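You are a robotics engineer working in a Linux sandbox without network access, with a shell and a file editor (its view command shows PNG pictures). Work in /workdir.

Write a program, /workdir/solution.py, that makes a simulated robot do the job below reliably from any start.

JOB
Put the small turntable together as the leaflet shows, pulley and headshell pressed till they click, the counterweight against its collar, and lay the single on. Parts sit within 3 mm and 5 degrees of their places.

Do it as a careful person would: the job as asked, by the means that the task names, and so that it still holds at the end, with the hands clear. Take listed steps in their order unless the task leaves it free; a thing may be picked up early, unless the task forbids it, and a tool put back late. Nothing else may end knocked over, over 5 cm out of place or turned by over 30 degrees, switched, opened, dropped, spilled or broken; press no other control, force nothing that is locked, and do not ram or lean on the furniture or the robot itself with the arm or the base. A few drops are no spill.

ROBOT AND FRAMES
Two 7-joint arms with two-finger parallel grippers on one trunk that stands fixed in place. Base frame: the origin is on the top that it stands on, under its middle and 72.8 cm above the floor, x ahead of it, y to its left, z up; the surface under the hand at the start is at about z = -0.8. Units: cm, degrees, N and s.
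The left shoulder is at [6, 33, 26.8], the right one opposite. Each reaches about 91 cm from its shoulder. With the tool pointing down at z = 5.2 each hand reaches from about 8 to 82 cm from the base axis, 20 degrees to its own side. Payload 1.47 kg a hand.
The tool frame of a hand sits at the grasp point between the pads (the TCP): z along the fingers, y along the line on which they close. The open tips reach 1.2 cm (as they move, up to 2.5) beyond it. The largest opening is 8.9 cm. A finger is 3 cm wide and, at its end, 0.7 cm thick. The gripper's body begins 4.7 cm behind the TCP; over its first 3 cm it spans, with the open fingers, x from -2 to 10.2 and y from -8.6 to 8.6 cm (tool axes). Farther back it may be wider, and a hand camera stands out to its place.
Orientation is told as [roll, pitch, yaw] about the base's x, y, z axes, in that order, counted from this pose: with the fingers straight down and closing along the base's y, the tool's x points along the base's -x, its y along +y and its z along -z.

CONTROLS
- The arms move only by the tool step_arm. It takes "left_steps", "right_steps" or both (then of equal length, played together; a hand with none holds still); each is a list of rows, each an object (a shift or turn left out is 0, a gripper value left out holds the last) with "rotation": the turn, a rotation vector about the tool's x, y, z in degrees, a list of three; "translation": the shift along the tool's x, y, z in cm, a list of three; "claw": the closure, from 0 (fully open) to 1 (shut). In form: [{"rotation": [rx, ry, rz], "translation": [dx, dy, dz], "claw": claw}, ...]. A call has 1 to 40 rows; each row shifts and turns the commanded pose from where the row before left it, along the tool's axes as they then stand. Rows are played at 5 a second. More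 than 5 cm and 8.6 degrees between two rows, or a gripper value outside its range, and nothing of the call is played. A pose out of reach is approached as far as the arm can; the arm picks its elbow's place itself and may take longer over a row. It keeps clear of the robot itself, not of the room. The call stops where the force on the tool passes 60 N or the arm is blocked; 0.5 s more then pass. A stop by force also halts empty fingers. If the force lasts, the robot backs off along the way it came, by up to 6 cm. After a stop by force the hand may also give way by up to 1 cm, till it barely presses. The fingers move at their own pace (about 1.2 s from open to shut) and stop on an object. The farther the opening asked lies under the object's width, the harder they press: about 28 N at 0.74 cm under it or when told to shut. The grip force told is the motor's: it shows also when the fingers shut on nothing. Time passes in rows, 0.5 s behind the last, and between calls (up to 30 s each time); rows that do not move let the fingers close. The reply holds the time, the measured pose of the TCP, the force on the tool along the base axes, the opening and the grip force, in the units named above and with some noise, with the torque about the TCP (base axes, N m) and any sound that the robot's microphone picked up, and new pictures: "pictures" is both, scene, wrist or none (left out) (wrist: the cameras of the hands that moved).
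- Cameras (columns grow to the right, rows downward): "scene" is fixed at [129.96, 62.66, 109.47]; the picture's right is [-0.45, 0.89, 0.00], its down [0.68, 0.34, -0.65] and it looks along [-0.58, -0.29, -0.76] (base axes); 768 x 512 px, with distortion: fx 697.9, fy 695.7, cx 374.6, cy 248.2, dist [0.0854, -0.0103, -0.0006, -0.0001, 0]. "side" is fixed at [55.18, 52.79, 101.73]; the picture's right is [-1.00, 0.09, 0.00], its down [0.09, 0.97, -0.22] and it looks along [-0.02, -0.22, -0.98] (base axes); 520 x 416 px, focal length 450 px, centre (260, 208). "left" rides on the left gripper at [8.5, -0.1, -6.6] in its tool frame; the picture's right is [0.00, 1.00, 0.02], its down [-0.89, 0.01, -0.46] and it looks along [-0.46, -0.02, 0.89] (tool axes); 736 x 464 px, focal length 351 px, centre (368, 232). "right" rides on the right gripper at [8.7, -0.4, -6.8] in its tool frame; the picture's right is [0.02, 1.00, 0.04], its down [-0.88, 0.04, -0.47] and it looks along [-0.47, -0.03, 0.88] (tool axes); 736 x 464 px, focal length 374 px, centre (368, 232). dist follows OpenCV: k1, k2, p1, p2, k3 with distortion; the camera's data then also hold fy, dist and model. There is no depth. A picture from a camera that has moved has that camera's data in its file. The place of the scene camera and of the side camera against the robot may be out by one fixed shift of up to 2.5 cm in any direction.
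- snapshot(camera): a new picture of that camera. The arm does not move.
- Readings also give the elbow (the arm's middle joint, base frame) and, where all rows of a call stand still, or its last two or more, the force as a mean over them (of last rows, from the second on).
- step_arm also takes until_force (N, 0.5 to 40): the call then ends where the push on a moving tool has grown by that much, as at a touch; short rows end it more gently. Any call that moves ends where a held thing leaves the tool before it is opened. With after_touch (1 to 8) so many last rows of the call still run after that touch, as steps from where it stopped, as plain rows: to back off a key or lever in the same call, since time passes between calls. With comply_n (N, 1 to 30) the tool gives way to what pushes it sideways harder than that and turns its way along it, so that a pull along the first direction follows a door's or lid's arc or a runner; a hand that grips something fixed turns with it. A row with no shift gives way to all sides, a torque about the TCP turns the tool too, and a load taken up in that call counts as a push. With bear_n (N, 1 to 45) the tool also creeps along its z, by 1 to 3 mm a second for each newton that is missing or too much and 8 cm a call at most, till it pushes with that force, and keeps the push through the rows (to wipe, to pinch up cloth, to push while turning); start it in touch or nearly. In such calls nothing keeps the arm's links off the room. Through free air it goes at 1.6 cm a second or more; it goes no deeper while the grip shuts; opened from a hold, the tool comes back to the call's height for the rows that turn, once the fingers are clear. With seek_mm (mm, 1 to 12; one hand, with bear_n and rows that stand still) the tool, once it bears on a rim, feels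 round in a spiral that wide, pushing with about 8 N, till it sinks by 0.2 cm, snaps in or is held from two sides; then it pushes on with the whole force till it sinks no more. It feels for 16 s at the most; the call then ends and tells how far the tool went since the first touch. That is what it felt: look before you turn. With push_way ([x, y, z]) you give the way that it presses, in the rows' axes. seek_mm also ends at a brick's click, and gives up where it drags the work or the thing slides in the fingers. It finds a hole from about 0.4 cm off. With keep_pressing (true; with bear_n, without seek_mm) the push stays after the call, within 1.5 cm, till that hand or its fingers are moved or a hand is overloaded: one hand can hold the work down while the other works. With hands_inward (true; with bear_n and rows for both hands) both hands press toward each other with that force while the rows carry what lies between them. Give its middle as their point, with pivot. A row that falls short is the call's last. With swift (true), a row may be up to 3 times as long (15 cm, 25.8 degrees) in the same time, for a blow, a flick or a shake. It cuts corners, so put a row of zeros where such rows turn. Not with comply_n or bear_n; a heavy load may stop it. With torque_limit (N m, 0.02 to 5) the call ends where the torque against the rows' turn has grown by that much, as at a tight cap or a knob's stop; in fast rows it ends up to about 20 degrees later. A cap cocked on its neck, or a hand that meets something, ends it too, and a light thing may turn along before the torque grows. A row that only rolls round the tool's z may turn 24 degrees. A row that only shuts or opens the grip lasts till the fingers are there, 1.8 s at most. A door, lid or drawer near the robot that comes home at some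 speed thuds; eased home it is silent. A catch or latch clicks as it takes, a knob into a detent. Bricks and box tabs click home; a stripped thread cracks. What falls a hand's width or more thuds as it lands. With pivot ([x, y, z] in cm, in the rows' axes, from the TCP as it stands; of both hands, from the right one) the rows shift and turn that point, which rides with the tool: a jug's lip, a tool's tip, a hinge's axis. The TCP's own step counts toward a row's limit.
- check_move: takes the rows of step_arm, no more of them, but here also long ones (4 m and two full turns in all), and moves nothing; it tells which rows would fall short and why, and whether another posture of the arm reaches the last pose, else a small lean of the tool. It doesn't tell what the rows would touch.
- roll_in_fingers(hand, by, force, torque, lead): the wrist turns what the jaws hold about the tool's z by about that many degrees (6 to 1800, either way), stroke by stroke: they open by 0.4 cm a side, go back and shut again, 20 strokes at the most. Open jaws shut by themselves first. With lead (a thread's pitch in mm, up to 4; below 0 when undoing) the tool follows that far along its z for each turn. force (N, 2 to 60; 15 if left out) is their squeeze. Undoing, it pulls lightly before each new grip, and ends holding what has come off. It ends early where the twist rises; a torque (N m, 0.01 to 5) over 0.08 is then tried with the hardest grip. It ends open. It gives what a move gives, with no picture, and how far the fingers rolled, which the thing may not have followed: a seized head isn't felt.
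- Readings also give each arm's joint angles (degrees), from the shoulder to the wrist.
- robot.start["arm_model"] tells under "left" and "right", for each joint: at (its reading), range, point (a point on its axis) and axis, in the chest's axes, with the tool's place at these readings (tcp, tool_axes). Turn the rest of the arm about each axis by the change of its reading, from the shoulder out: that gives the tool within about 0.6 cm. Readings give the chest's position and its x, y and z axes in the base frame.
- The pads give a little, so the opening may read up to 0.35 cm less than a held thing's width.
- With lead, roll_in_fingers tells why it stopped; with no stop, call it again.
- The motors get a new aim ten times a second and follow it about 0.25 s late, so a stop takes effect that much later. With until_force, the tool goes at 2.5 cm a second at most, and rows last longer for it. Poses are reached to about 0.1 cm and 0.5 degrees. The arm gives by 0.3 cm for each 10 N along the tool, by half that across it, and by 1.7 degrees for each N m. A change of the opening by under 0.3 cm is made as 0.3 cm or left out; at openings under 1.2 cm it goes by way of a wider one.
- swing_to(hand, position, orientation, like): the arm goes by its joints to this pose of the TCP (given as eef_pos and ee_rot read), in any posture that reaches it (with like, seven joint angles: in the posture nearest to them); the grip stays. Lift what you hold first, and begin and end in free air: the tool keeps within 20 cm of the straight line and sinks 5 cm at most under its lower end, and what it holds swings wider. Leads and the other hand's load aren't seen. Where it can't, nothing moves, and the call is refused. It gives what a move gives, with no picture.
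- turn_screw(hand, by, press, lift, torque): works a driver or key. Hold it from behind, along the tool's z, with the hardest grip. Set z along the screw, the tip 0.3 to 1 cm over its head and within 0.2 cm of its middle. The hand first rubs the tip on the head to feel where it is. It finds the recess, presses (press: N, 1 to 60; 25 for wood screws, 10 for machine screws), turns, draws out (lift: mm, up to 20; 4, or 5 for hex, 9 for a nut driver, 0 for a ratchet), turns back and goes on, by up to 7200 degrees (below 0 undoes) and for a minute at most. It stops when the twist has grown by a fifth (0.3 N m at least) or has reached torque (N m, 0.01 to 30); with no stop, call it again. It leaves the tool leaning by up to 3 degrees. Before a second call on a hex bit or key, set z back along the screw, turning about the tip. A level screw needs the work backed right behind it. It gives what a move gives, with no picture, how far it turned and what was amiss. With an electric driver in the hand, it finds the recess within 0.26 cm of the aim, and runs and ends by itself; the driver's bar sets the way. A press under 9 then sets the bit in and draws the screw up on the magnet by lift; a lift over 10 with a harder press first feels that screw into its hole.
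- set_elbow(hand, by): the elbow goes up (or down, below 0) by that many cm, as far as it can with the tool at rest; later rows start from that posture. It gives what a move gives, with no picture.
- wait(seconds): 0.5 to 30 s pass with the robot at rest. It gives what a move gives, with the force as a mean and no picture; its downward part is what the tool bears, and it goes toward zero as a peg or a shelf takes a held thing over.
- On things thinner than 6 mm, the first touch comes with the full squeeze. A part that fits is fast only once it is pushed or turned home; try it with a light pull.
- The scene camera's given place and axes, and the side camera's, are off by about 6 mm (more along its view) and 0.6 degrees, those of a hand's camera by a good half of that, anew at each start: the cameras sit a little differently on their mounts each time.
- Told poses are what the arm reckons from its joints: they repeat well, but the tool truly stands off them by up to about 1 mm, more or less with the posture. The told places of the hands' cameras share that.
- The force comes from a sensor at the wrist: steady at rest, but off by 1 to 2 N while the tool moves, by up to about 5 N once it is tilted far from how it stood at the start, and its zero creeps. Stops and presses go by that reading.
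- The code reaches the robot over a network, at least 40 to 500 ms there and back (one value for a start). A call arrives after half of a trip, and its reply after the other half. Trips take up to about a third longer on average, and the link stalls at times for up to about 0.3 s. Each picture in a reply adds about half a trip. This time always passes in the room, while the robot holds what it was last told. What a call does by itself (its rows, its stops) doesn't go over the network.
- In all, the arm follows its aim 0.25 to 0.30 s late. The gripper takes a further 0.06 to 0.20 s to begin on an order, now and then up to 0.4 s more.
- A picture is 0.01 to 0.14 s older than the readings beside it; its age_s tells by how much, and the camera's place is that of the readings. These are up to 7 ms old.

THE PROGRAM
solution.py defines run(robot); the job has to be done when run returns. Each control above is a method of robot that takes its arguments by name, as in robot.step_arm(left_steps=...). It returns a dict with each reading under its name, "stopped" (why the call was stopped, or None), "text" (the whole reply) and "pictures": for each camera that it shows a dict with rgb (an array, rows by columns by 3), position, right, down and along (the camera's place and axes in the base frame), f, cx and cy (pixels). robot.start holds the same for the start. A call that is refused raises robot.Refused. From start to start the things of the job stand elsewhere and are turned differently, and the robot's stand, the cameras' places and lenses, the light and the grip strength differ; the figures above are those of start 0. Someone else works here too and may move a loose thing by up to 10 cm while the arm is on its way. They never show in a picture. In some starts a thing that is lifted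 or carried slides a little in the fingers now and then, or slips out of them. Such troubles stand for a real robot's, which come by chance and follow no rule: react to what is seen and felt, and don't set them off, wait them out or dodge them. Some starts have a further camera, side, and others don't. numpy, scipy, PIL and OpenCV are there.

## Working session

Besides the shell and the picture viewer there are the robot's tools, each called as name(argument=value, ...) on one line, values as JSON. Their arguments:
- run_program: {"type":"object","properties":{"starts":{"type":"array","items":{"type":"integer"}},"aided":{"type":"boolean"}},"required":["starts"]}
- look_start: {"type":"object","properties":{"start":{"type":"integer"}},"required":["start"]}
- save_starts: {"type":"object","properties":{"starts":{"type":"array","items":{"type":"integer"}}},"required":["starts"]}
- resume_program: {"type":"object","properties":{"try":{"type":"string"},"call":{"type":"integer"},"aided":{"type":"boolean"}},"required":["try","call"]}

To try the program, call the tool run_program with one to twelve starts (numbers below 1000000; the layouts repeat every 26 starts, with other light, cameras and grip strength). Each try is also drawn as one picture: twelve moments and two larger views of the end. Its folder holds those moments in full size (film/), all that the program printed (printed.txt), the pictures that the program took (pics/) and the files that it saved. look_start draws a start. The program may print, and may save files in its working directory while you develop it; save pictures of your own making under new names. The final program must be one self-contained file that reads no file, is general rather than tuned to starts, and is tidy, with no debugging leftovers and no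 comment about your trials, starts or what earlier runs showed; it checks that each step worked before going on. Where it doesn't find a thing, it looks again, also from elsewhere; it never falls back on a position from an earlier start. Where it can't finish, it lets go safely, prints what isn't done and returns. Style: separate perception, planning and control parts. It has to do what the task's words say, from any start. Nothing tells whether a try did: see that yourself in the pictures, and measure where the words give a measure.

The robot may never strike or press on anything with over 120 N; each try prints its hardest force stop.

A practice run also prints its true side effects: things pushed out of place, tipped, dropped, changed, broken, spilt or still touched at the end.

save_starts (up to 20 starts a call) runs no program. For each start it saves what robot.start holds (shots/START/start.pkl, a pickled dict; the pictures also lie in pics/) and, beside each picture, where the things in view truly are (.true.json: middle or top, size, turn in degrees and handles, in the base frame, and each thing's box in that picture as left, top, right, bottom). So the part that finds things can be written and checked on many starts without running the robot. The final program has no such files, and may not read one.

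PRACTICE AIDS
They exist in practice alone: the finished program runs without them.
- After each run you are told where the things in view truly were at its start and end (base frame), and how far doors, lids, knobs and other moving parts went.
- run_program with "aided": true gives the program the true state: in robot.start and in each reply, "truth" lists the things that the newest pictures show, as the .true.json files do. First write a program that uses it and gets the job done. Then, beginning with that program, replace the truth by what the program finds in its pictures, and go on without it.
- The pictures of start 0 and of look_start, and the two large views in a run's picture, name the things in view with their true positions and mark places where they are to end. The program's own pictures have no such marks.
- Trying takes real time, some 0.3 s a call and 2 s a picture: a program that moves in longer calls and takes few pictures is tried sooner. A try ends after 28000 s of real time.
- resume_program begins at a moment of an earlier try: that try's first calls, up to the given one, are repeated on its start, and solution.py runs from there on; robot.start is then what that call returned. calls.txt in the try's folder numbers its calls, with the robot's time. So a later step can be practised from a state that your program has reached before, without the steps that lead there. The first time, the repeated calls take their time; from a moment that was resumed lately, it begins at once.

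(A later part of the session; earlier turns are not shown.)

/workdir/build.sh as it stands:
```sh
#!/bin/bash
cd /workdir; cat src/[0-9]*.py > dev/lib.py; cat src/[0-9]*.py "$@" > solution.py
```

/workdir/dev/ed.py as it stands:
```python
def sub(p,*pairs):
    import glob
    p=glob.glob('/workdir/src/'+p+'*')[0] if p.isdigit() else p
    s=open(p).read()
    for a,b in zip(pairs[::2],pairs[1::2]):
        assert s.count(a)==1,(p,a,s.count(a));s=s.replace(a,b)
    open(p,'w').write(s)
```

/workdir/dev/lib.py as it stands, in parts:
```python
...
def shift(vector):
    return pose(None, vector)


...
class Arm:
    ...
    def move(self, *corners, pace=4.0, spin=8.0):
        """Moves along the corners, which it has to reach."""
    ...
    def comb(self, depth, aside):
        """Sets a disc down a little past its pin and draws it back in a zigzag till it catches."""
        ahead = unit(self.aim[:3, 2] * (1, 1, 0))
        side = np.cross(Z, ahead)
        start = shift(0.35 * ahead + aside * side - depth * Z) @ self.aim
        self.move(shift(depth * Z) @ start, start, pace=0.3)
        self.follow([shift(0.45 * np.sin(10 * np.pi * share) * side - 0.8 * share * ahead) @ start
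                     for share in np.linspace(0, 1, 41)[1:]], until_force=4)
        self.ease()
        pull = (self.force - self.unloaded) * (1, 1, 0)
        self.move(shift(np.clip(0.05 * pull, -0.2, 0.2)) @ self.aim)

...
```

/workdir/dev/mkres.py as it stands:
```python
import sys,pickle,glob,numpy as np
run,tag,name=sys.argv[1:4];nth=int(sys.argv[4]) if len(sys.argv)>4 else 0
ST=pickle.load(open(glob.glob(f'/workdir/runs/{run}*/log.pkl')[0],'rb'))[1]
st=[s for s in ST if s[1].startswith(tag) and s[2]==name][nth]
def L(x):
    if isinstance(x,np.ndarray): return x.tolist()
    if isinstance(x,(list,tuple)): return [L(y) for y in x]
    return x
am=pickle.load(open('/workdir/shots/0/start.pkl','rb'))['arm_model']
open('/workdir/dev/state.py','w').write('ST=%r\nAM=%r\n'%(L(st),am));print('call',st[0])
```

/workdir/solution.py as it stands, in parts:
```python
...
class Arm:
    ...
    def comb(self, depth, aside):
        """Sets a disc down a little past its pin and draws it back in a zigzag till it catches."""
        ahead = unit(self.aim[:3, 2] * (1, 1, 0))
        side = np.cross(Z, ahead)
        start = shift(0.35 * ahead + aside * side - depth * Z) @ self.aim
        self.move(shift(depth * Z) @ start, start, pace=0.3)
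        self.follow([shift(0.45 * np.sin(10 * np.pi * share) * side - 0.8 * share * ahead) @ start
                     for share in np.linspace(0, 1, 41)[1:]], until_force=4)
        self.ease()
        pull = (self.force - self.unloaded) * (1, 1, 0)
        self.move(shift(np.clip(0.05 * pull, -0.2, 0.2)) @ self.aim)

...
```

```bash
cd /workdir && cat src/00_head.py src/70_cell.py src/47_handling.py
```

```text
"""Assembles the small turntable in the order of its leaflet and lays the single on.

Lengths are in cm, angles in degrees, forces in N; poses are 4 x 4 matrices in the base frame.
The file has five parts: geometry, models, perception, planning and control.
"""

from contextlib import contextmanager, nullcontext, suppress
from copy import copy
from dataclasses import dataclass, field, replace
from functools import lru_cache
from itertools import combinations, product

import cv2
import numpy as np
from scipy.optimize import least_squares
from scipy.spatial.transform import Rotation

# ======================================================================================
# Geometry
# ======================================================================================

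X, Y, Z = np.eye(3)


def unit(v):
    v = np.asarray(v, float)
    return v / np.maximum(np.linalg.norm(v, axis=-1, keepdims=True), 1e-12)


def pose(rotation=None, position=(0, 0, 0)):
    result = np.eye(4)
    if rotation is not None:
        result[:3, :3] = rotation
    result[:3, 3] = position
    return result


def shift(vector):
    return pose(None, vector)


def rotation_of(vector):
    """Rotation matrix of a rotation vector in degrees."""
    return cv2.Rodrigues(np.radians(np.asarray(vector, float)))[0]


def vector_of(rotation):
    """Rotation vector in degrees of a rotation matrix or pose."""
    return Rotation.from_matrix(rotation[:3, :3]).as_rotvec(degrees=True)


def turn(axis, angle, about=(0, 0, 0)):
    rotation = rotation_of(unit(axis) * angle)
    return pose(rotation, about - rotation @ about)


def inverse(frame):
    return np.linalg.inv(frame)


def carry(frame, points):
    """Points given in a frame, expressed in that frame's parent."""
    return np.asarray(points, float) @ frame[:3, :3].T + frame[:3, 3]


def heading(vector):
    return np.degrees(np.arctan2(vector[1], vector[0]))


def toward(angle):
    return np.array([np.cos(np.radians(angle)), np.sin(np.radians(angle)), 0.0])


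def wrapped(angle):
    return (angle + 180) % 360 - 180


def angle_between(a, b):
    return np.degrees(np.arccos(np.clip(unit(a) @ unit(b), -1, 1)))


def aligning(a, b, about=(0, 0, 0)):
    """The shortest turn that takes direction a to direction b."""
    axis = np.cross(a, b)
    if np.linalg.norm(axis) < 1e-9:
        axis = np.cross(a, Y if abs(unit(a)[1]) < 0.9 else X)
    return turn(axis, angle_between(a, b), about)


def between(start, end, share):
    """The pose at a share of the straight way from start to end."""
    rotation = rotation_of(share * vector_of(end @ inverse(start))) @ start[:3, :3]
    return pose(rotation, start[:3, 3] + share * (end[:3, 3] - start[:3, 3]))


def separation(a, b):
    """Distance and angle between two poses."""
    return np.linalg.norm(a[:3, 3] - b[:3, 3]), np.linalg.norm(vector_of(inverse(a) @ b))


# ======================================================================================
# Control: getting about and keeping track of things
# ======================================================================================


class Workbench:
    """The left arm, which works, the right one, which watches, and what they know of the scene."""

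    # Points on the board to look at, and the wished side and lean of the camera.
    SURVEY = ((-27, 5, 0, -10), (-10, 10, 0, -10), (8, 10, 0, -15), (26, 10, 0, -25),
              (26, 10, 110, 0), (9, 11, 90, 0), (-9, 11, 90, 5), (-27, 9, 70, 0))
    ROUND = ((0, 10), (50, -25), (100, 10))
    CLEAR_HEIGHT, LOOKOUT_HEIGHT, BERTH = 24.0, 41.0, 2.0

    def __init__(self, robot):
        self.robot, self.scene = robot, Scene()
        self.arm, self.lookout = Arm(robot, "left"), Arm(robot, "right")
        self.trunk = [model("mast", pose()),
                      model("pillar", shift(self.arm.chain.shoulder * (1, 1, 0)))]

    @property
    def clicks(self):
        return self.arm.clicks + self.lookout.clicks

    def partner(self, arm):
        return self.arm if arm is self.lookout else self.lookout

    def obstacles(self, *ignored, arm=None, wary=False):
        """What a hand must keep off; if wary, also wherever unseen things may stand."""
        unseen = [model("anything", self.scene["board"].frame)] if wary else []
        other = self.partner(arm)
        hand = other.body().at(other.tool @ shift(self.BERTH * Z))
        return Obstacles([*self.scene.others(*ignored), hand, other.limbs(), *self.trunk,
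                          self.scene.leaflet(), *unseen])

    def travel(self, goal, arm=None, wary=False):
        """Takes a hand, by default the left, through free air to a pose."""
        arm, obstacles = arm or self.arm, self.obstacles(arm=arm, wary=wary)
        need(goal, "no pose is in reach")
        route = plan_route(arm.chain, arm.joints, arm.aim, goal, arm.riders(), obstacles)
        if route is None or arm.stuck:
            arm.rise_to(self.CLEAR_HEIGHT)
            above = self.scene["board"].position + self.CLEAR_HEIGHT * Z
            stage = plan_upright(arm.chain, obstacles, goal, above)
            arm.swing(goal if goal[2, 3] > self.CLEAR_HEIGHT else need(stage, "there is no way on"))
            route = plan_route(arm.chain, arm.joints, arm.aim, goal, arm.riders(), obstacles)
        need(route, "there is no way on")
        while route:
            count = arm.chain.steady_stretch(route, arm.joints)
            arm.move(*route[:count])
            del route[:count]
            room, sway = obstacles.gaps(carry(arm.aim, arm.riders()), 3).min(), abs(arm.joints[2])
            if sway > 15 and room >= min(3, 0.6 + (sway / 30) ** 2):
                arm.raise_elbow()

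    def back_off(self):
        """Draws the empty hand out from among the things and lets whatever moves come to rest."""
        arm = self.arm
        if arm.lost:
            self.scene.last_seen[arm.lost.name], arm.lost = arm.lost.middle, None
        if arm.squeezing and not arm.held:
            arm.tare()
            if arm.opening > 0.1:
                self.set_down()
        if not arm.held and self.obstacles().gaps(carry(arm.tool, arm.riders()), 2).min() < 2:
            arm.feel(shift(4 * unit(0.3 * Z - arm.tool[:3, 2])) @ arm.aim, force=15, pace=0.5)
        self.recall(self.lookout)
        self.robot.wait(seconds=2)

    def set_down(self):
        """Lowers whatever is in the fingers till it touches something, and lets go of it."""
        arm = self.arm
        arm.feel(shift((self.scene["board"].position - arm.aim[:3, 3]) * Z) @ arm.aim,
                 force=3, pace=0.3)
        arm.open_to(arm.opening + 1)

    def view_of(self, point, distance, side, lean):
        arm = self.arm
        self.travel(plan_viewpoint(arm.chain, arm.camera, self.obstacles(wary=True), point,
                                   distance, side, lean), wary=True)
        if arm.opening < MAX_OPENING - 0.5:
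            arm.open_to(MAX_OPENING)
        return arm.look()

    def sweep(self, variation):
        """Views of the whole board; each variation takes them from other places."""
        board, nudge = self.scene["board"].frame, (0, -8, 3)[variation % 3]
        return [self.view_of(carry(board, (x, y + nudge, 0)), 31 + min(variation, 4), side, lean)
                for x, y, side, lean in self.SURVEY]

    def find_work(self, variation):
        """Finds the board in the fixed cameras, then everything on it with the left hand's."""
        scene = self.scene
        if variation % 2 == 0 or "board" not in scene:
            views = [View(self.robot.snapshot(camera=camera)["pictures"][camera], Mount())
                     for camera in self.robot.start["pictures"] if camera != "right"]
            board, score = find_board(views, self.arm.chain.shoulder * Y / 3 + 50 * X, 50)
            need(score > 0.25, "the board is not to be seen")
            scene.put(board)
        self.post_lookout()
        views = self.sweep(variation)
        self.arm.post = self.arm.aim
        scene.put(*find_layout(views, scene["board"].position))
        need("plinth" in scene, "the plinth is not to be seen")
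        review(scene, PARTS, views, scene["board"].position, 48)
        self.post_lookout()
        landmarks = [scene[name] for name in ("board", "plinth", *STANDS) if name in scene]
        calibrate_by_edges([self.watch()], landmarks, np.zeros(6), FAR[2:], scene.others())

    def post_lookout(self):
        """Puts the right hand's camera over the leaflet, facing the plinth."""
        arm, leaflet = self.lookout, self.scene.leaflet()
        goal = plan_lookout(arm.chain, arm.camera, arm.joints, Obstacles([leaflet]),
                            *carry(leaflet.frame, [(-14, -30, 45), (0, -3, 6)]))
        arm.post = need(goal, "the right hand has no place to watch from")
        if separation(arm.aim, goal)[1] > 20:
            arm.rise_to(self.LOOKOUT_HEIGHT)
        arm.swing(goal)

    def recall(self, arm):
        """Brings an empty hand back to its post, if it is away and there is a way."""
        for _ in range(2):
            if separation(arm.aim, arm.post)[0] > 1:
                with suppress(Setback, self.robot.Refused):
                    self.travel(arm.post, arm)
                    arm.open_to(MAX_OPENING)

    @contextmanager
    def plinth_held(self, pusher, way):
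        """The pusher's partner bears on the deck meanwhile and braces it against the push's way.

        A stop of either hand relaxes both, so the pusher must not feel its way during the hold.
        """
        arm = self.partner(pusher)
        goal = plan_steadying(arm.chain, self.obstacles(arm=arm), self.scene["plinth"],
                              pusher.limbs())
        above = need(goal, "the other hand cannot reach the plinth") @ shift(-7 * Z)
        pusher.ease()
        arm.open_to(0)
        try:
            self.travel(above, arm)
            arm.tare()
            need(arm.feel(goal @ shift(0.6 * Z), force=4, pace=0.4), "the deck is not to be felt")
            need(separation(arm.tool, goal)[0] < 1.8, "the other hand met something")
            arm.press(unit(-Z - 0.22 * way), 37, 1)
            yield
        finally:
            pusher.ease()
            if arm.tool[2, 3] < above[2, 3]:
                arm.move(arm.tool, above, pace=1.5)
            self.recall(arm)

    def watch(self):
        """A view from the lookout."""
        return self.lookout.look(self.arm.body(), *([self.arm.load()] if self.arm.held else []))

    def loose(self):
        """What is known but not part of the assembly."""
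        return self.scene.others(*self.scene.assembled)

    def relocate_assembly(self):
        """Looks from the lookout whether board and plinth are in their places, else finds them."""
        views, assembly, board = [self.watch()], self.scene.assembly(), self.scene["board"]
        moved, support = best_fit(board, views, (0.7, 0.7, 0, 0, 0, 1), self.scene.others())
        if support > SURE and separation(moved.frame, board.frame)[0] > 0.35:
            self.scene.put(moved)
        if edge_support(assembly, views, self.loose(), 1.5) < SURE:
            found, support = wide_fit(assembly, views, SLIDING, self.loose())
            if support < LIKELY:
                found = find_plinth(assembly, views, assembly.position, 14, SLIDING) or assembly
            self.scene.move_assembly(found.frame)

    def track_assembly(self, views):
        """Fits the plinth and what it carries to close views."""
        assembly, support = best_fit(self.scene.assembly(), views, (1, 1, 0.2, 0.2, 0.2, 3),
                                     self.loose())
        need(support > LIKELY, "the plinth is not where it was")
        self.scene.move_assembly(assembly.frame)

    def look_around(self, point, variation, distance=28):
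        return [self.view_of(point, distance, side + (0, -40, 40)[variation % 3], lean)
                for side, lean in self.ROUND]

    def search(self, name, variation, close_views=()):
        """Looks for a part round where it was last, then over the whole board."""
        scene = self.scene
        names = [name, *(part for part in PARTS if part not in (name, *scene.assembled))]
        if name in scene.last_seen:
            spot = scene.last_seen[name] * (1, 1, 0)
            spot += floor_under(np.array([spot]), scene.others())[0].clip(-1) * Z
            views = self.look_around(spot, variation, 27 + model(name, pose()).extent)
            if scene["plinth"].distance(np.array([spot]))[0] < 6:
                with suppress(Setback):
                    self.track_assembly(views)
            review(scene, names, [*views, *close_views], spot, 16)
        if name not in scene:
            review(scene, names, self.sweep(variation), scene["board"].position, 48)
        need(name in scene, "it is not to be seen")


def slant_cost(tool):
    return (angle_between(tool[:3, 2], -Z) / 60) ** 2


def plan_placing(chain, obstacles, scene, fitting, held, width):
    """How to spin the part, held at a pose in the tool, in its seat, and what that costs."""

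    def effort(spin):
        path = [fitting.tool_at(scene, spin, held, gap) for gap in (fitting.travel + 1, 1, 0)]
        path.append(path[-1] @ shift(-4 * Z))
        crowds_right_arm = max(path[0][1, 2], 0) if fitting.needs_steadying else 0
        return pose_cost(chain, obstacles, path, width + fitting.slack) + 12 * crowds_right_arm

    return cheapest([(slant_cost(fitting.tool_at(scene, spin, held, 0)), spin)
                     for spin in fitting.spins], effort)


def seat_in_reach(chain, obstacles, scene, fitting):
    return any(plan_placing(chain, obstacles, scene, fitting, inverse(grasp.tool), grasp.width)[1]
               < np.inf for grasp in fitting.grasps)


def twins(fitting, part):
    """The part in all the frames in which it looks the same."""
    frame = part.frame
    if part.is_round:
        frame = frame @ turn(Z, heading(frame[2, :3]))
    flips = [turn(X, 180, part.solids[0].frame[:3, 3])] if fitting.reversible else []
    return [part.at(frame @ flip @ spin) for flip in [pose(), *flips] for spin in fitting.spins]


def grasp_cost(chain, obstacles, part, grasp):
    """How awkward it is to take the part so. It is judged a little above where it seems to lie."""
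    sunk = -obstacles.gaps(carry(part.frame, skin(part.solids)), 1).min()
    path = [shift(np.clip(sunk + 0.05, 0, 0.25) * Z) @ tool for tool in grasp.path(part)]
    crowding = obstacles.crowding(hand_skin(grasp.width), path[-1:])
    if crowding == np.inf:
        return np.inf
    path.append(grasp.lifted(path[-1]))
    return crowding / 3 + pose_cost(chain, obstacles, path, grasp.opening)


def plan_picking(chain, obstacles, scene, fitting):
    """The twin of the part and the grasp that serve best both to take it and to fit it."""

    @lru_cache(maxsize=None)
    def placing_cost(grasp):
        return plan_placing(chain, obstacles, scene, fitting, inverse(grasp.tool), grasp.width)[1]

    def effort(option):
        cost = grasp_cost(chain, obstacles, *option)
        return cost if cost == np.inf else cost + placing_cost(option[1])

    return cheapest([(grasp.cost + slant_cost(part.frame @ grasp.tool), (part, grasp))
                     for part in twins(fitting, scene[fitting.name]) for grasp in fitting.grasps],
                    effort)[0]


def free_spots(board, known):
    """The few places on the board that have most room round them."""

    def clutter(spot):
        points = level_grid(spot, 6, 1).reshape(-1, 3)
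        raised = floor_under(points, known)[0] > spot[2] + 0.2
        return (raised @ np.exp(-np.linalg.norm(points - spot, axis=1) / 2)
                + np.linalg.norm(spot - board.position) / 50)

    return sorted(carry(board.frame, list(product(range(-24, 25, 4), (4, 8, 11), [0]))),
                  key=clutter)[:4]


def crosswise_pinches(fitting, part):
    """Pinches about a level line across a small part: a change of lean then turns it over."""
    middle, across, width = part.middle, Y, fitting.grasps[0].width
    if part.name == "headshell":
        middle, across, width = carry(part.frame, HEADSHELL_NOSE / 2 * X), X, HEADSHELL_NOSE
    lines = [twin.frame[:3, :3] @ across for twin in twins(fitting, part)]
    sides = {round(heading(line) + side) % 360 for line in lines if abs(line[2]) < 0.2
             for side in (90, 270)}
    grasps = [pinch(middle, side, lean, width, lowest(part) + 0.12, aside).dearer(abs(aside))
              for side, lean, aside in product(sides, (-55, -35, -15, 0, 12, 22), (-1.1, 0, 0.8))]
    return [grasp for grasp in grasps
            if carry(inverse(grasp.tool), middle)[2] < tip_reach(width) - 0.2]


def tube_pinches(part):
    """Pinches across the tone arm's tube or stub: a roll about the tube then stands it up."""
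    along, grasps = part.frame[:3, 0], []
    for place, side, roll, depth in product((-3.3, 3, 5.5, 8), (0, 180), range(-30, 31, 15),
                                            (0.7, 0.4)):
        point = carry(part.frame, TUBE + place * X)
        grasp = pinch(point, heading(along) + side, 0, 0.75, point[2] - depth)
        grasps.append(grasp.dearer(abs(place - 3) / 5, tool=turn(along, roll, point) @ grasp.tool))
    return grasps


def turning_means(fitting, part):
    """Grasps of a part that lies amiss, and tilts of the hand with which it may be laid down."""
    if part.name == "tone arm":
        grasps, leans, rolls = tube_pinches(part), (-20, 0, 20), range(-60, 61, 15)
    else:
        grasps, leans, rolls = crosswise_pinches(fitting, part), (-60, -45, -20, 0, 11, 22), [0]
    grasps = [replace(grasp, tool=inverse(part.frame) @ grasp.tool) for grasp in grasps]
    return (with_narrow(grasps),
            [turn(X, roll) @ tool_pose(ORIGIN, 0, lean) for lean, roll in product(leans, rolls)])


def plan_turning(chain, obstacles, scene, fitting):
    """A grasp of a part that lies amiss, and a tool pose that lays it down better, in the open."""
    part = scene[fitting.name]
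    grasps, tilts = turning_means(fitting, part)
    spots = free_spots(scene["board"], scene.others(part.name))

    def laying(grasp, tilt, spot=ORIGIN, side=0):
        tool = turn(Z, side) @ tilts[tilt]
        turned = part.at(tool @ inverse(grasp.tool))
        bottom = min(lowest(turned), carry(tool, hand_skin(grasp.opening))[:, 2].min())
        move = shift(spot - (*turned.middle[:2], bottom - 0.3))
        return move @ tool, turned.at(move @ turned.frame)

    def shortcoming(grasp, tilt):
        tool, turned = laying(grasp, tilt)
        amiss = abs(angle_between(turned.up, Z) - angle_between(fitting.seat[:3, 2], Z))
        return grasp.cost + slant_cost(tool) / 2 + amiss / 3 + 8 * lowest(turned)

    def awkwardness(grasp, tool, turned):
        crowding = obstacles.crowding(skin(part.solids), [shift(0.5 * Z) @ turned.frame])
        return crowding + pose_cost(chain, obstacles, [tool, tool @ shift(-4 * Z)], grasp.opening)

    @lru_cache(maxsize=None)
    def place(grasp, tilt):
        return cheapest([(rank, laying(grasp, tilt, spot, side)) for rank, spot in enumerate(spots)
                         for side in range(0, 360, 30)], lambda pair: awkwardness(grasp, *pair))

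    def effort(option):
        cost = grasp_cost(chain, obstacles, part, option[0])
        return cost if cost == np.inf else (cost + place(*option)[1]) / 4

    options = [min(((shortcoming(grasp, tilt), (grasp, tilt)) for tilt in range(len(tilts))),
                   key=lambda pair: pair[0]) for grasp in grasps]
    best, _ = cheapest(options, effort)
    return best and (best[0], place(*best)[0][0])


def fingertip_poses(point):
    """Tool poses with shut fingertips at a point, each with the cost of its lean."""
    return [((lean / 25) ** 2,
             shift(point) @ turn(toward(way), lean) @ tool_pose(tip_reach(0) * Z, side))
            for side in range(0, 360, 30)
            for lean, way in [(0, 0), *product((15, 33), range(0, 360, 45))]]


def plan_slewing(chain, obstacles, scene, fitting):
    """A way for shut fingertips to draw a leaning disc's low side round its stand, to the back."""
    disc, stand = scene[fitting.name], scene["board"].frame @ STANDS[fitting.name]
    downhill = np.cross(np.cross(Z, disc.up), disc.up)
    offset = (disc.middle - stand[:3, 3]) * (1, 1, 0)
    if np.linalg.norm(downhill) < 0.08 or np.linalg.norm(offset) > disc.extent:
        return None
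    foot = disc.middle + (disc.extent - 2) * unit(downhill) + Z / 2
    sense = np.sign(wrapped(heading(-stand[:3, 1]) - heading(downhill)))
    inward = -max(np.linalg.norm(offset) - 2, 0) * unit(offset)
    options = [(cost + 150 / angle,
                [turn(Z, sense * angle * share, stand[:3, 3]) @ shift(inward * share) @ tool
                 for share in np.linspace(0, 1, 5)])
               for angle in (35, 70) for cost, tool in fingertip_poses(foot)]
    return cheapest(options, lambda path: max(-5 * path[0][:3, 0] @ unit(downhill), 0) + pose_cost(
        chain, obstacles, [shift(3 * Z) @ path[0], *path, shift(3 * Z) @ path[-1]], 0))[0]


def plan_upright(chain, obstacles, tool, point):
    """A pose, turned as little from the tool's as is easy, with shut fingertips at a point."""
    options = [((swing / 90) ** 2,
                tool_pose(point + tip_reach(0) * Z, heading(tool[:3, 0]) + swing))
               for swing in range(-180, 180, 20)]
    return cheapest(options, lambda goal: pose_cost(chain, obstacles, [goal], 0))[0]


def plan_pressing(chain, obstacles, tool, scene, fitting):
    """A pose in which shut fingers press a part: downward with their tips, else with their edge."""
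    button, way = carry(fitting.seated(scene).frame, fitting.button), fitting.direction(scene)
    if fitting.goes_down:
        return plan_upright(chain, obstacles, tool, button)
    options = [(swing / 45 + (roll / 15) ** 2,
                shift(button) @ turn(way, roll) @ tool_pose(tip_reach(0) * Z, heading(way) + swing))
               for swing, roll in product((0, 180), range(-40, 41, 10))]
    return cheapest(options, lambda goal: pose_cost(
        chain, obstacles, [shift(8 * Z - 2 * way) @ goal, goal, shift(0.7 * way) @ goal], 0))[0]


def plan_steadying(chain, obstacles, plinth, other_arm):
    """A pose in which shut fingers bear on the deck, with the arm well clear of the other one.

    Near the tone arm is best, as a push along it then has little leverage to turn the plinth.
    """

    def effort(tool):
        path = [tool @ shift(-back * Z) for back in (1.5, 4, 7)]
        cost = pose_cost(chain, obstacles, path, 0)
        if cost == np.inf:
            return cost
        joints = chain.posture(path[0])
        links = np.concatenate([np.linspace(*link, 8) for goal in path
                                for link in chain.links(chain.solve(goal, joints))])
        room = min(obstacles.gaps(links, 20).min() - chain.LINK_RADIUS,
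                   *(other_arm.distance(carry(goal, hand_skin(0))).min() for goal in path))
        return cost + 20 / room ** 2 if room > 1 else np.inf

    spots = [(x, side * y, DECK) for x, y in ((-9, 8), (-4, 8.8), (2.5, 8), (5, 7.5))
             for side in (-1, 1)]
    return cheapest([(cost + ((ARM_POST[0] - spot[0]) / 10) ** 4, tool) for spot in spots
                     for cost, tool in fingertip_poses(carry(plinth.frame, spot))], effort)[0]
```

```bash
cd /workdir && cat > /tmp/e.py <<'EOF'
exec(open('dev/ed.py').read())
sub('60', '''        self.move(shift(depth * Z) @ start, start, pace=0.3)
''', '''        self.move(shift(depth * Z) @ start, start, pace=0.3)
        start = shift(np.clip(0.1 * (self.force - self.unloaded)[2] - 0.15, 0, 0.35) * Z) @ start
''')
EOF
python3 /tmp/e.py && python3 dev/mkres.py 054_start103 offer single && ./build.sh dev/dbg.py dev/state.py dev/resume.py dev/only.py dev/hook.py && cat dev/hook.py dev/only.py dev/resume.py
```

```text
call 315
# ---- dev hooks: log what the program decides
import traceback,resource
SPY=None;STATES=[]
def centre_of(b):
    c={'hub':1.1*Z,'tone arm':(4,0,1.5),'headshell':(2.1,.7,-.17),'plinth':4.9*Z}.get(b.name)
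    return b.middle if c is None else carry(b.frame,c)
def vs(b):
    t=[v for k,v in SPY.truth.items() if NAMES.get(k)==b.name]
    s='%s %s tilt %.1f yaw %.1f'%(b.name,centre_of(b),angle_between(b.up,Z),heading(b.frame[:3,0]))
    return s+(' ERR %s (tilt %s yaw %s)'%(centre_of(b)-t[0]['centre'],t[0].get('tilt'),t[0].get('yaw')) if t else '')
def hook(owner,name,after=None,before=None):
    f=globals()[name] if owner is None else getattr(owner,name)
    def g(*a,**k):
        if before: log(before(*a,**k))
        t=time.time();r=f(*a,**k)
        if after: log(name+':',after(r,*a,**k),'(%.0fs)'%(time.time()-t) if time.time()-t>3 and owner is None else '')
        return r
    if owner is None: globals()[name]=g
    else: setattr(owner,name,g)
def keep(s,tag):
    STATES.append((SPY.n,tag,s.name,[(b.name,b.frame) for b in s.scene.others()],list(s.scene.assembled),s.arm.held and (s.arm.held.name,s.arm.held.frame),s.arm.aim,s.arm.tool,s.arm.mount.correction,s.arm.mount.deck,s.bench.lookout.mount.correction,s.bench.lookout.tool))
    return '-- %s %s @%d'%(tag,s.name,SPY.n)
hook(Step,'attempt',before=lambda s,n:'==== '+keep(s,'attempt %d'%n)+' rss %d'%(resource.getrusage(0).ru_maxrss/1024))
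for m in ('take','turn_over','offer','push_home','let_go','put_back','press_on'): hook(Step,m,before=lambda s,*a,m=m:keep(s,m))
hook(Step,'track_part',lambda r,*a:vs(r))
hook(Step,'measure_load',lambda r,s,*a:'%s | held %s %s'%(vs(s.arm.load()),s.arm.held.middle,s.arm.held.up),lambda s,*a:keep(s,'measure')+' held %s'%s.arm.held.middle)
hook(Step,'reckoned_rise',lambda r,*a:'%.2f'%r)
hook(Step,'to_go',lambda r,*a:'%.2f'%r)
hook(Step,'sits',lambda r,s:'%s %s'%(r,np.round(s.fitting.shortfall(s.scene,s.scene[s.name]),2) if s.name in s.scene else ''))
_bf,_wf=best_fit,wide_fit
hook(None,'best_fit',lambda r,*a:'%.2f %s'%(r[1],vs(r[0])))
def wide_fit(*a):
    global best_fit
    h,best_fit=best_fit,_bf
    try: return _wf(*a)
    finally: best_fit=h
hook(None,'wide_fit',lambda r,*a:'%.2f %s'%(r[1],vs(r[0])))
hook(Job,'inspect',before=lambda j,v:'==== '+keep(j.steps[-1],'inspect'))
import builtins
def print(*a,**k):
    builtins.print(*a,**k)
    if not k: log('!!',*a)
hook(None,'find_plinth',lambda r,*a:r and vs(r))
hook(None,'find_small_part',lambda r,n,*a:n+' '+str(r and vs(r)))
hook(None,'find_disc',lambda r,n,*a:n+' '+str(r and vs(r)))
hook(None,'plan_picking',lambda r,c,o,s,f:r and 'grasp %d side %.0f cost %.1f'%(f.grasps.index(r[1]) if r[1] in f.grasps else -1,heading((r[0].frame@r[1].tool)[:3,0]),grasp_cost(c,o,*r)))
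_run=run
def run(robot):
    global SPY
    SPY=Spy(robot)
    try: _run(SPY)
    except Exception: log(traceback.format_exc());print(traceback.format_exc()[-500:])
    finally: dump_views(STATES)
def print(*a,**k):
    if k or str(a[0]).startswith(('The turn','Not fitted','Trace')) or 'Error' in str(a[0]): builtins.print(*a,**k)
    if not k: log('!!',*a)
def _only(j):
    for s in j.open_steps()[:globals().get('NSTEPS',1)]: j.persist(s.name,s.attempt,5)
Job.assemble=_only
def resumed(robot):
    robot.start={**robot.wait(seconds=0.5),'arm_model':AM,'pictures':{h:robot.snapshot(camera=h)['pictures'][h] for h in('left','right')}}
    b=Workbench(robot);A=np.array
    b.scene.put(*[model(n,A(f)) for n,f in ST[3] if n!='table']);b.scene.assembled=ST[4]
    if ST[5]: b.arm.held,b.arm.held_width=model(ST[5][0],A(ST[5][1])),b.arm.opening
    b.arm.aim=A(ST[6]);b.arm.mount.correction=A(ST[8]);b.arm.mount.deck=A(ST[9]);b.lookout.mount.correction=A(ST[10])
    b.arm.post=plan_viewpoint(b.arm.chain,b.arm.camera,b.obstacles(wary=True),carry(b.scene['board'].frame,(-27,9,0)),31,70,0)
    b.scene.last_seen.update(globals().get('LAST',{}))
    return b
def run(robot):
    j=Job(resumed(robot))
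    for s in j.steps: s.earlier_clicks=-1 if s.name in j.scene.assembled else 0
    j.assemble()
```

resume_program(try="054_start103", call=315, aided=true)

```text
start 103: the program ran to its end; ended at 595 s after 25 calls; force stops 0; side effects: none; picture: runs/056_start103/film.png
truly, at the start (base frame, cm): turntable plinth middle [52.4, 18.1, 5.2], turned -87.0 degrees; idler wheel middle [64.6, 42.4, 0.6], turned -38.0 degrees; platter hub middle [80.2, 36.5, 3.2], turned -83.0 degrees; teal platter middle [28.3, 20.3, 3.3], turned 67.0 degrees; tone arm middle [16.0, 24.3, 4.7], turned -176.0 degrees; counterweight middle [40.6, 36.2, 1.8], turned -176.0 degrees; centre adaptor middle [68.9, 39.3, 1.3], turned 80.0 degrees; vinyl single middle [78.2, 23.7, 3.1], turned -16.0 degrees; motor pulley middle [53.1, 36.3, 1.3], turned 65.0 degrees; headshell middle [31.0, 34.0, 1.6], turned -128.0 degrees; leaflet middle [50.1, -9.5, 12.9], turned -178.0 degrees; red work board middle [52.2, 25.7, 2.9], turned -176.0 degrees
truly, at the end (base frame, cm): turntable plinth middle [52.3, 18.0, 5.2], turned -86.0 degrees; teal platter middle [52.2, 21.4, 8.2], turned 105.0 degrees; tone arm middle [55.2, 8.6, 8.4], turned -87.0 degrees; counterweight middle [61.6, 9.0, 9.3], turned -87.0 degrees; centre adaptor middle [52.1, 21.4, 9.4], turned 86.0 degrees; vinyl single middle [52.1, 21.4, 8.8], turned 37.0 degrees; headshell middle [46.0, 7.4, 9.2], turned -87.0 degrees; red work board middle [52.2, 25.7, 2.9], turned -176.0 degrees; leaflet middle [50.1, -9.5, 12.9], turned -178.0 degrees
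```

```bash
cd /workdir && cat runs/056_start103/printed.txt; cat runs/056_start103/log.txt | cut -c1-220
```

```text
  #1 542.0 l wait 0 {'seconds': 0.5} p[71.81,29.61,11.09] r[89.8,-0.1,-133.0] F[-2.7,2.1,-3.4] w0.15 q[-24,44,12,108,115,69,-68] 
  #2 snap left v0
  #3 snap right v0
==== -- attempt 0 single @3 rss 109
  #4 545.0 l wait 0 {'seconds': 2} p[71.81,29.61,11.09] r[89.8,-0.1,-133.0] F[-2.7,2.2,-3.5] w0.15 q[-24,44,12,108,115,69,-68] 
  #5 snap right v2
best_fit: 0.74 board [52.28 25.74  0.31] tilt 0.0 yaw 3.7 ERR [ 0.08  0.04 -2.59] (tilt 0 yaw -176.0) 
sits: False  
-- offer single @5
  #6 snap right v3
best_fit: 0.83 adaptor [52.2  21.5   9.09] tilt 1.6 yaw -86.8 ERR [ 0.    0.1  -0.31] (tilt 1 yaw 85.0) 
  ~ single [78.8, 23.3, 11.2] -> [22.4, 41.2, 16.2] 172.0 39
  #7 562.0 l step_ 29  p[28.1,36.15,21.45] r[54.5,-18.0,57.0] F[-2.9,0.7,0.0] w0.15 q[-3,-7,21,135,-22,102,-91] 
  ~ single [22.4, 41.2, 16.2] -> [22.2, 41.0, 16.2] 172.0 39
  #8 563.3 l swing 0  p[27.97,36.0,21.48] r[54.6,-18.0,57.2] F[-3.0,0.9,-0.1] w0.15 q[14,-6,5,135,-22,103,-90] 
  ~ single [22.2, 41.0, 16.2] -> [52.3, 21.9, 13.8] 39.0 5
  #9 568.2 l step_ 21  p[43.19,20.0,14.47] r[85.7,1.8,-81.8] F[-3.1,1.6,-3.0] w0.15 q[32,2,18,168,-122,80,-101] 
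  #10 569.3 l swing 0  p[43.19,20.03,14.51] r[85.7,1.8,-81.8] F[-3.1,1.8,-2.7] w0.15 q[31,2,18,168,-122,80,-102] 
  #11 snap right v4
-- measure single @11 held [0.   0.   9.19]
best_fit: 0.87 single [52.16 21.66 13.9 ] tilt 4.7 yaw 8.3 ERR [-0.14 -0.24  0.  ] (tilt 5 yaw 39.0) 
wide_fit: 0.90 single [52.16 21.72 13.86] tilt 4.8 yaw 8.3 ERR [-0.14 -0.18 -0.04] (tilt 5 yaw 39.0) 
measure_load: single [52.16 21.72 13.86] tilt 4.8 yaw 8.3 ERR [-0.14 -0.18 -0.04] (tilt 5 yaw 39.0) | held [0.37 0.02 9.14] [-0.01  1.   -0.  ] 
  ~ single [52.3, 21.9, 13.9] -> [52.4, 21.6, 11.1] 39.0 5
  #12 571.3 l step_ 3  p[43.3,19.76,11.77] r[85.7,1.3,-81.8] F[-3.3,1.5,-2.9] w0.15 q[32,11,18,165,-122,86,-97] 
  #13 572.5 l swing 0  p[43.31,19.76,11.78] r[85.6,1.3,-81.8] F[-3.2,1.6,-2.7] w0.15 q[47,10,3,165,-121,84,-96] 
  #14 snap right v5
-- measure single @14 held [0.37 0.02 9.14]
best_fit: 0.87 single [52.28 21.48 11.13] tilt 4.6 yaw 8.3 ERR [-0.12 -0.12  0.03] (tilt 5 yaw 39.0) 
wide_fit: 0.87 single [52.27 21.46 11.13] tilt 4.6 yaw 8.3 ERR [-0.13 -0.14  0.03] (tilt 5 yaw 39.0) 
measure_load: single [52.27 21.46 11.13] tilt 4.6 yaw 8.3 ERR [-0.13 -0.14  0.03] (tilt 5 yaw 39.0) | held [0.39 0.05 9.13] [-0.02  1.   -0.01] 
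  ~ single [52.4, 21.6, 11.1] -> [52.4, 21.6, 10.6] 39.0 5
  #15 574.1 l step_ 1  p[43.31,19.77,11.3] r[85.1,0.7,-81.8] F[-3.9,1.7,-2.8] w0.15 q[47,11,3,165,-121,83,-95] 
-- push_home single @15
  #16 575.4 l step_ 3  p[43.3,19.81,11.27] r[85.1,0.7,-81.8] F[-3.3,1.6,-2.6] w0.15 q[47,11,3,165,-121,83,-95] 
  ~ single [52.4, 21.6, 10.5] -> [52.7, 21.7, 10.2] 39.0 3
  #17 577.4 l step_ 7  p[43.63,19.8,10.6] r[85.8,0.7,-81.6] F[-3.5,2.3,1.2] w0.15 q[47,14,3,163,-122,85,-93] 
  ~ single [52.7, 21.7, 10.2] -> [51.9, 21.5, 9.9] 39.0 5
  #18 586.1 l step_ 40 {'until_force': 4} p[42.83,19.65,10.61] r[85.3,0.7,-81.8] F[-3.0,1.6,-2.8] w0.15 q[48,13,4,164,-120,85,-93] 
  #19 586.9 l step_ 1  p[42.83,19.65,10.61] r[85.3,0.7,-81.8] F[-3.1,1.5,-2.8] w0.15 q[48,13,4,164,-120,85,-93] 
to_go: 0.83 
  ~ single [51.9, 21.5, 9.9] -> [52.0, 21.5, 9.2] 39.0 3
  #20 590.0 l step_ 12 {'until_force': 4} p[42.9,19.69,9.66] r[85.7,0.7,-81.8] F[-1.1,1.6,-1.2] w0.15 q[48,17,4,163,-120,87,-91] 
  #21 snap right v6
wide_fit: 0.89 single [51.91 21.38  9.11] tilt 3.3 yaw 8.2 ERR [-0.09 -0.12 -0.09] (tilt 3 yaw 39.0) 
  #22 591.4 l step_ 1  p[42.92,19.67,9.62] r[85.9,0.7,-81.9] F[-2.8,1.3,-0.9] w0.15 q[48,17,4,163,-120,87,-91] 
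-- let_go single @22
  #23 592.8 l step_ 1  p[42.93,19.68,9.64] r[85.9,0.7,-81.8] F[-3.1,1.7,-2.0] w0.72 q[48,17,4,163,-120,87,-91] 
  ~ single [52.0, 21.5, 9.2] -> [52.1, 21.4, 8.8] 37.0 2
  #24 594.8 l step_ 7  p[38.98,19.14,9.89] r[85.9,0.7,-81.9] F[-3.3,1.9,-2.5] w0.72 q[52,16,9,166,-111,89,-90] 
  #25 snap right v7
wide_fit: 0.92 single [52.07 21.4   8.56] tilt 2.1 yaw -86.8 ERR [-0.03 -0.   -0.24] (tilt 2 yaw 37.0) 
sits: True [0.09 0.18] 
```

```bash
cd /workdir && cat > /tmp/e.py <<'EOF'
exec(open('dev/ed.py').read())
sub('60', '"""Sets a disc down a little past its pin and draws it back in a zigzag till it catches."""',
 '"""Rests a disc lightly just past its pin and draws it back in a zigzag till it catches."""')
EOF
python3 /tmp/e.py && ./build.sh && awk 'length>100' solution.py | head; python3 -c "import solution" && cp solution.py dev/solution_057.py && rm -rf dev/src_057 && cp -r src dev/src_057 && wc -l solution.py
```

```text
2661 solution.py
```

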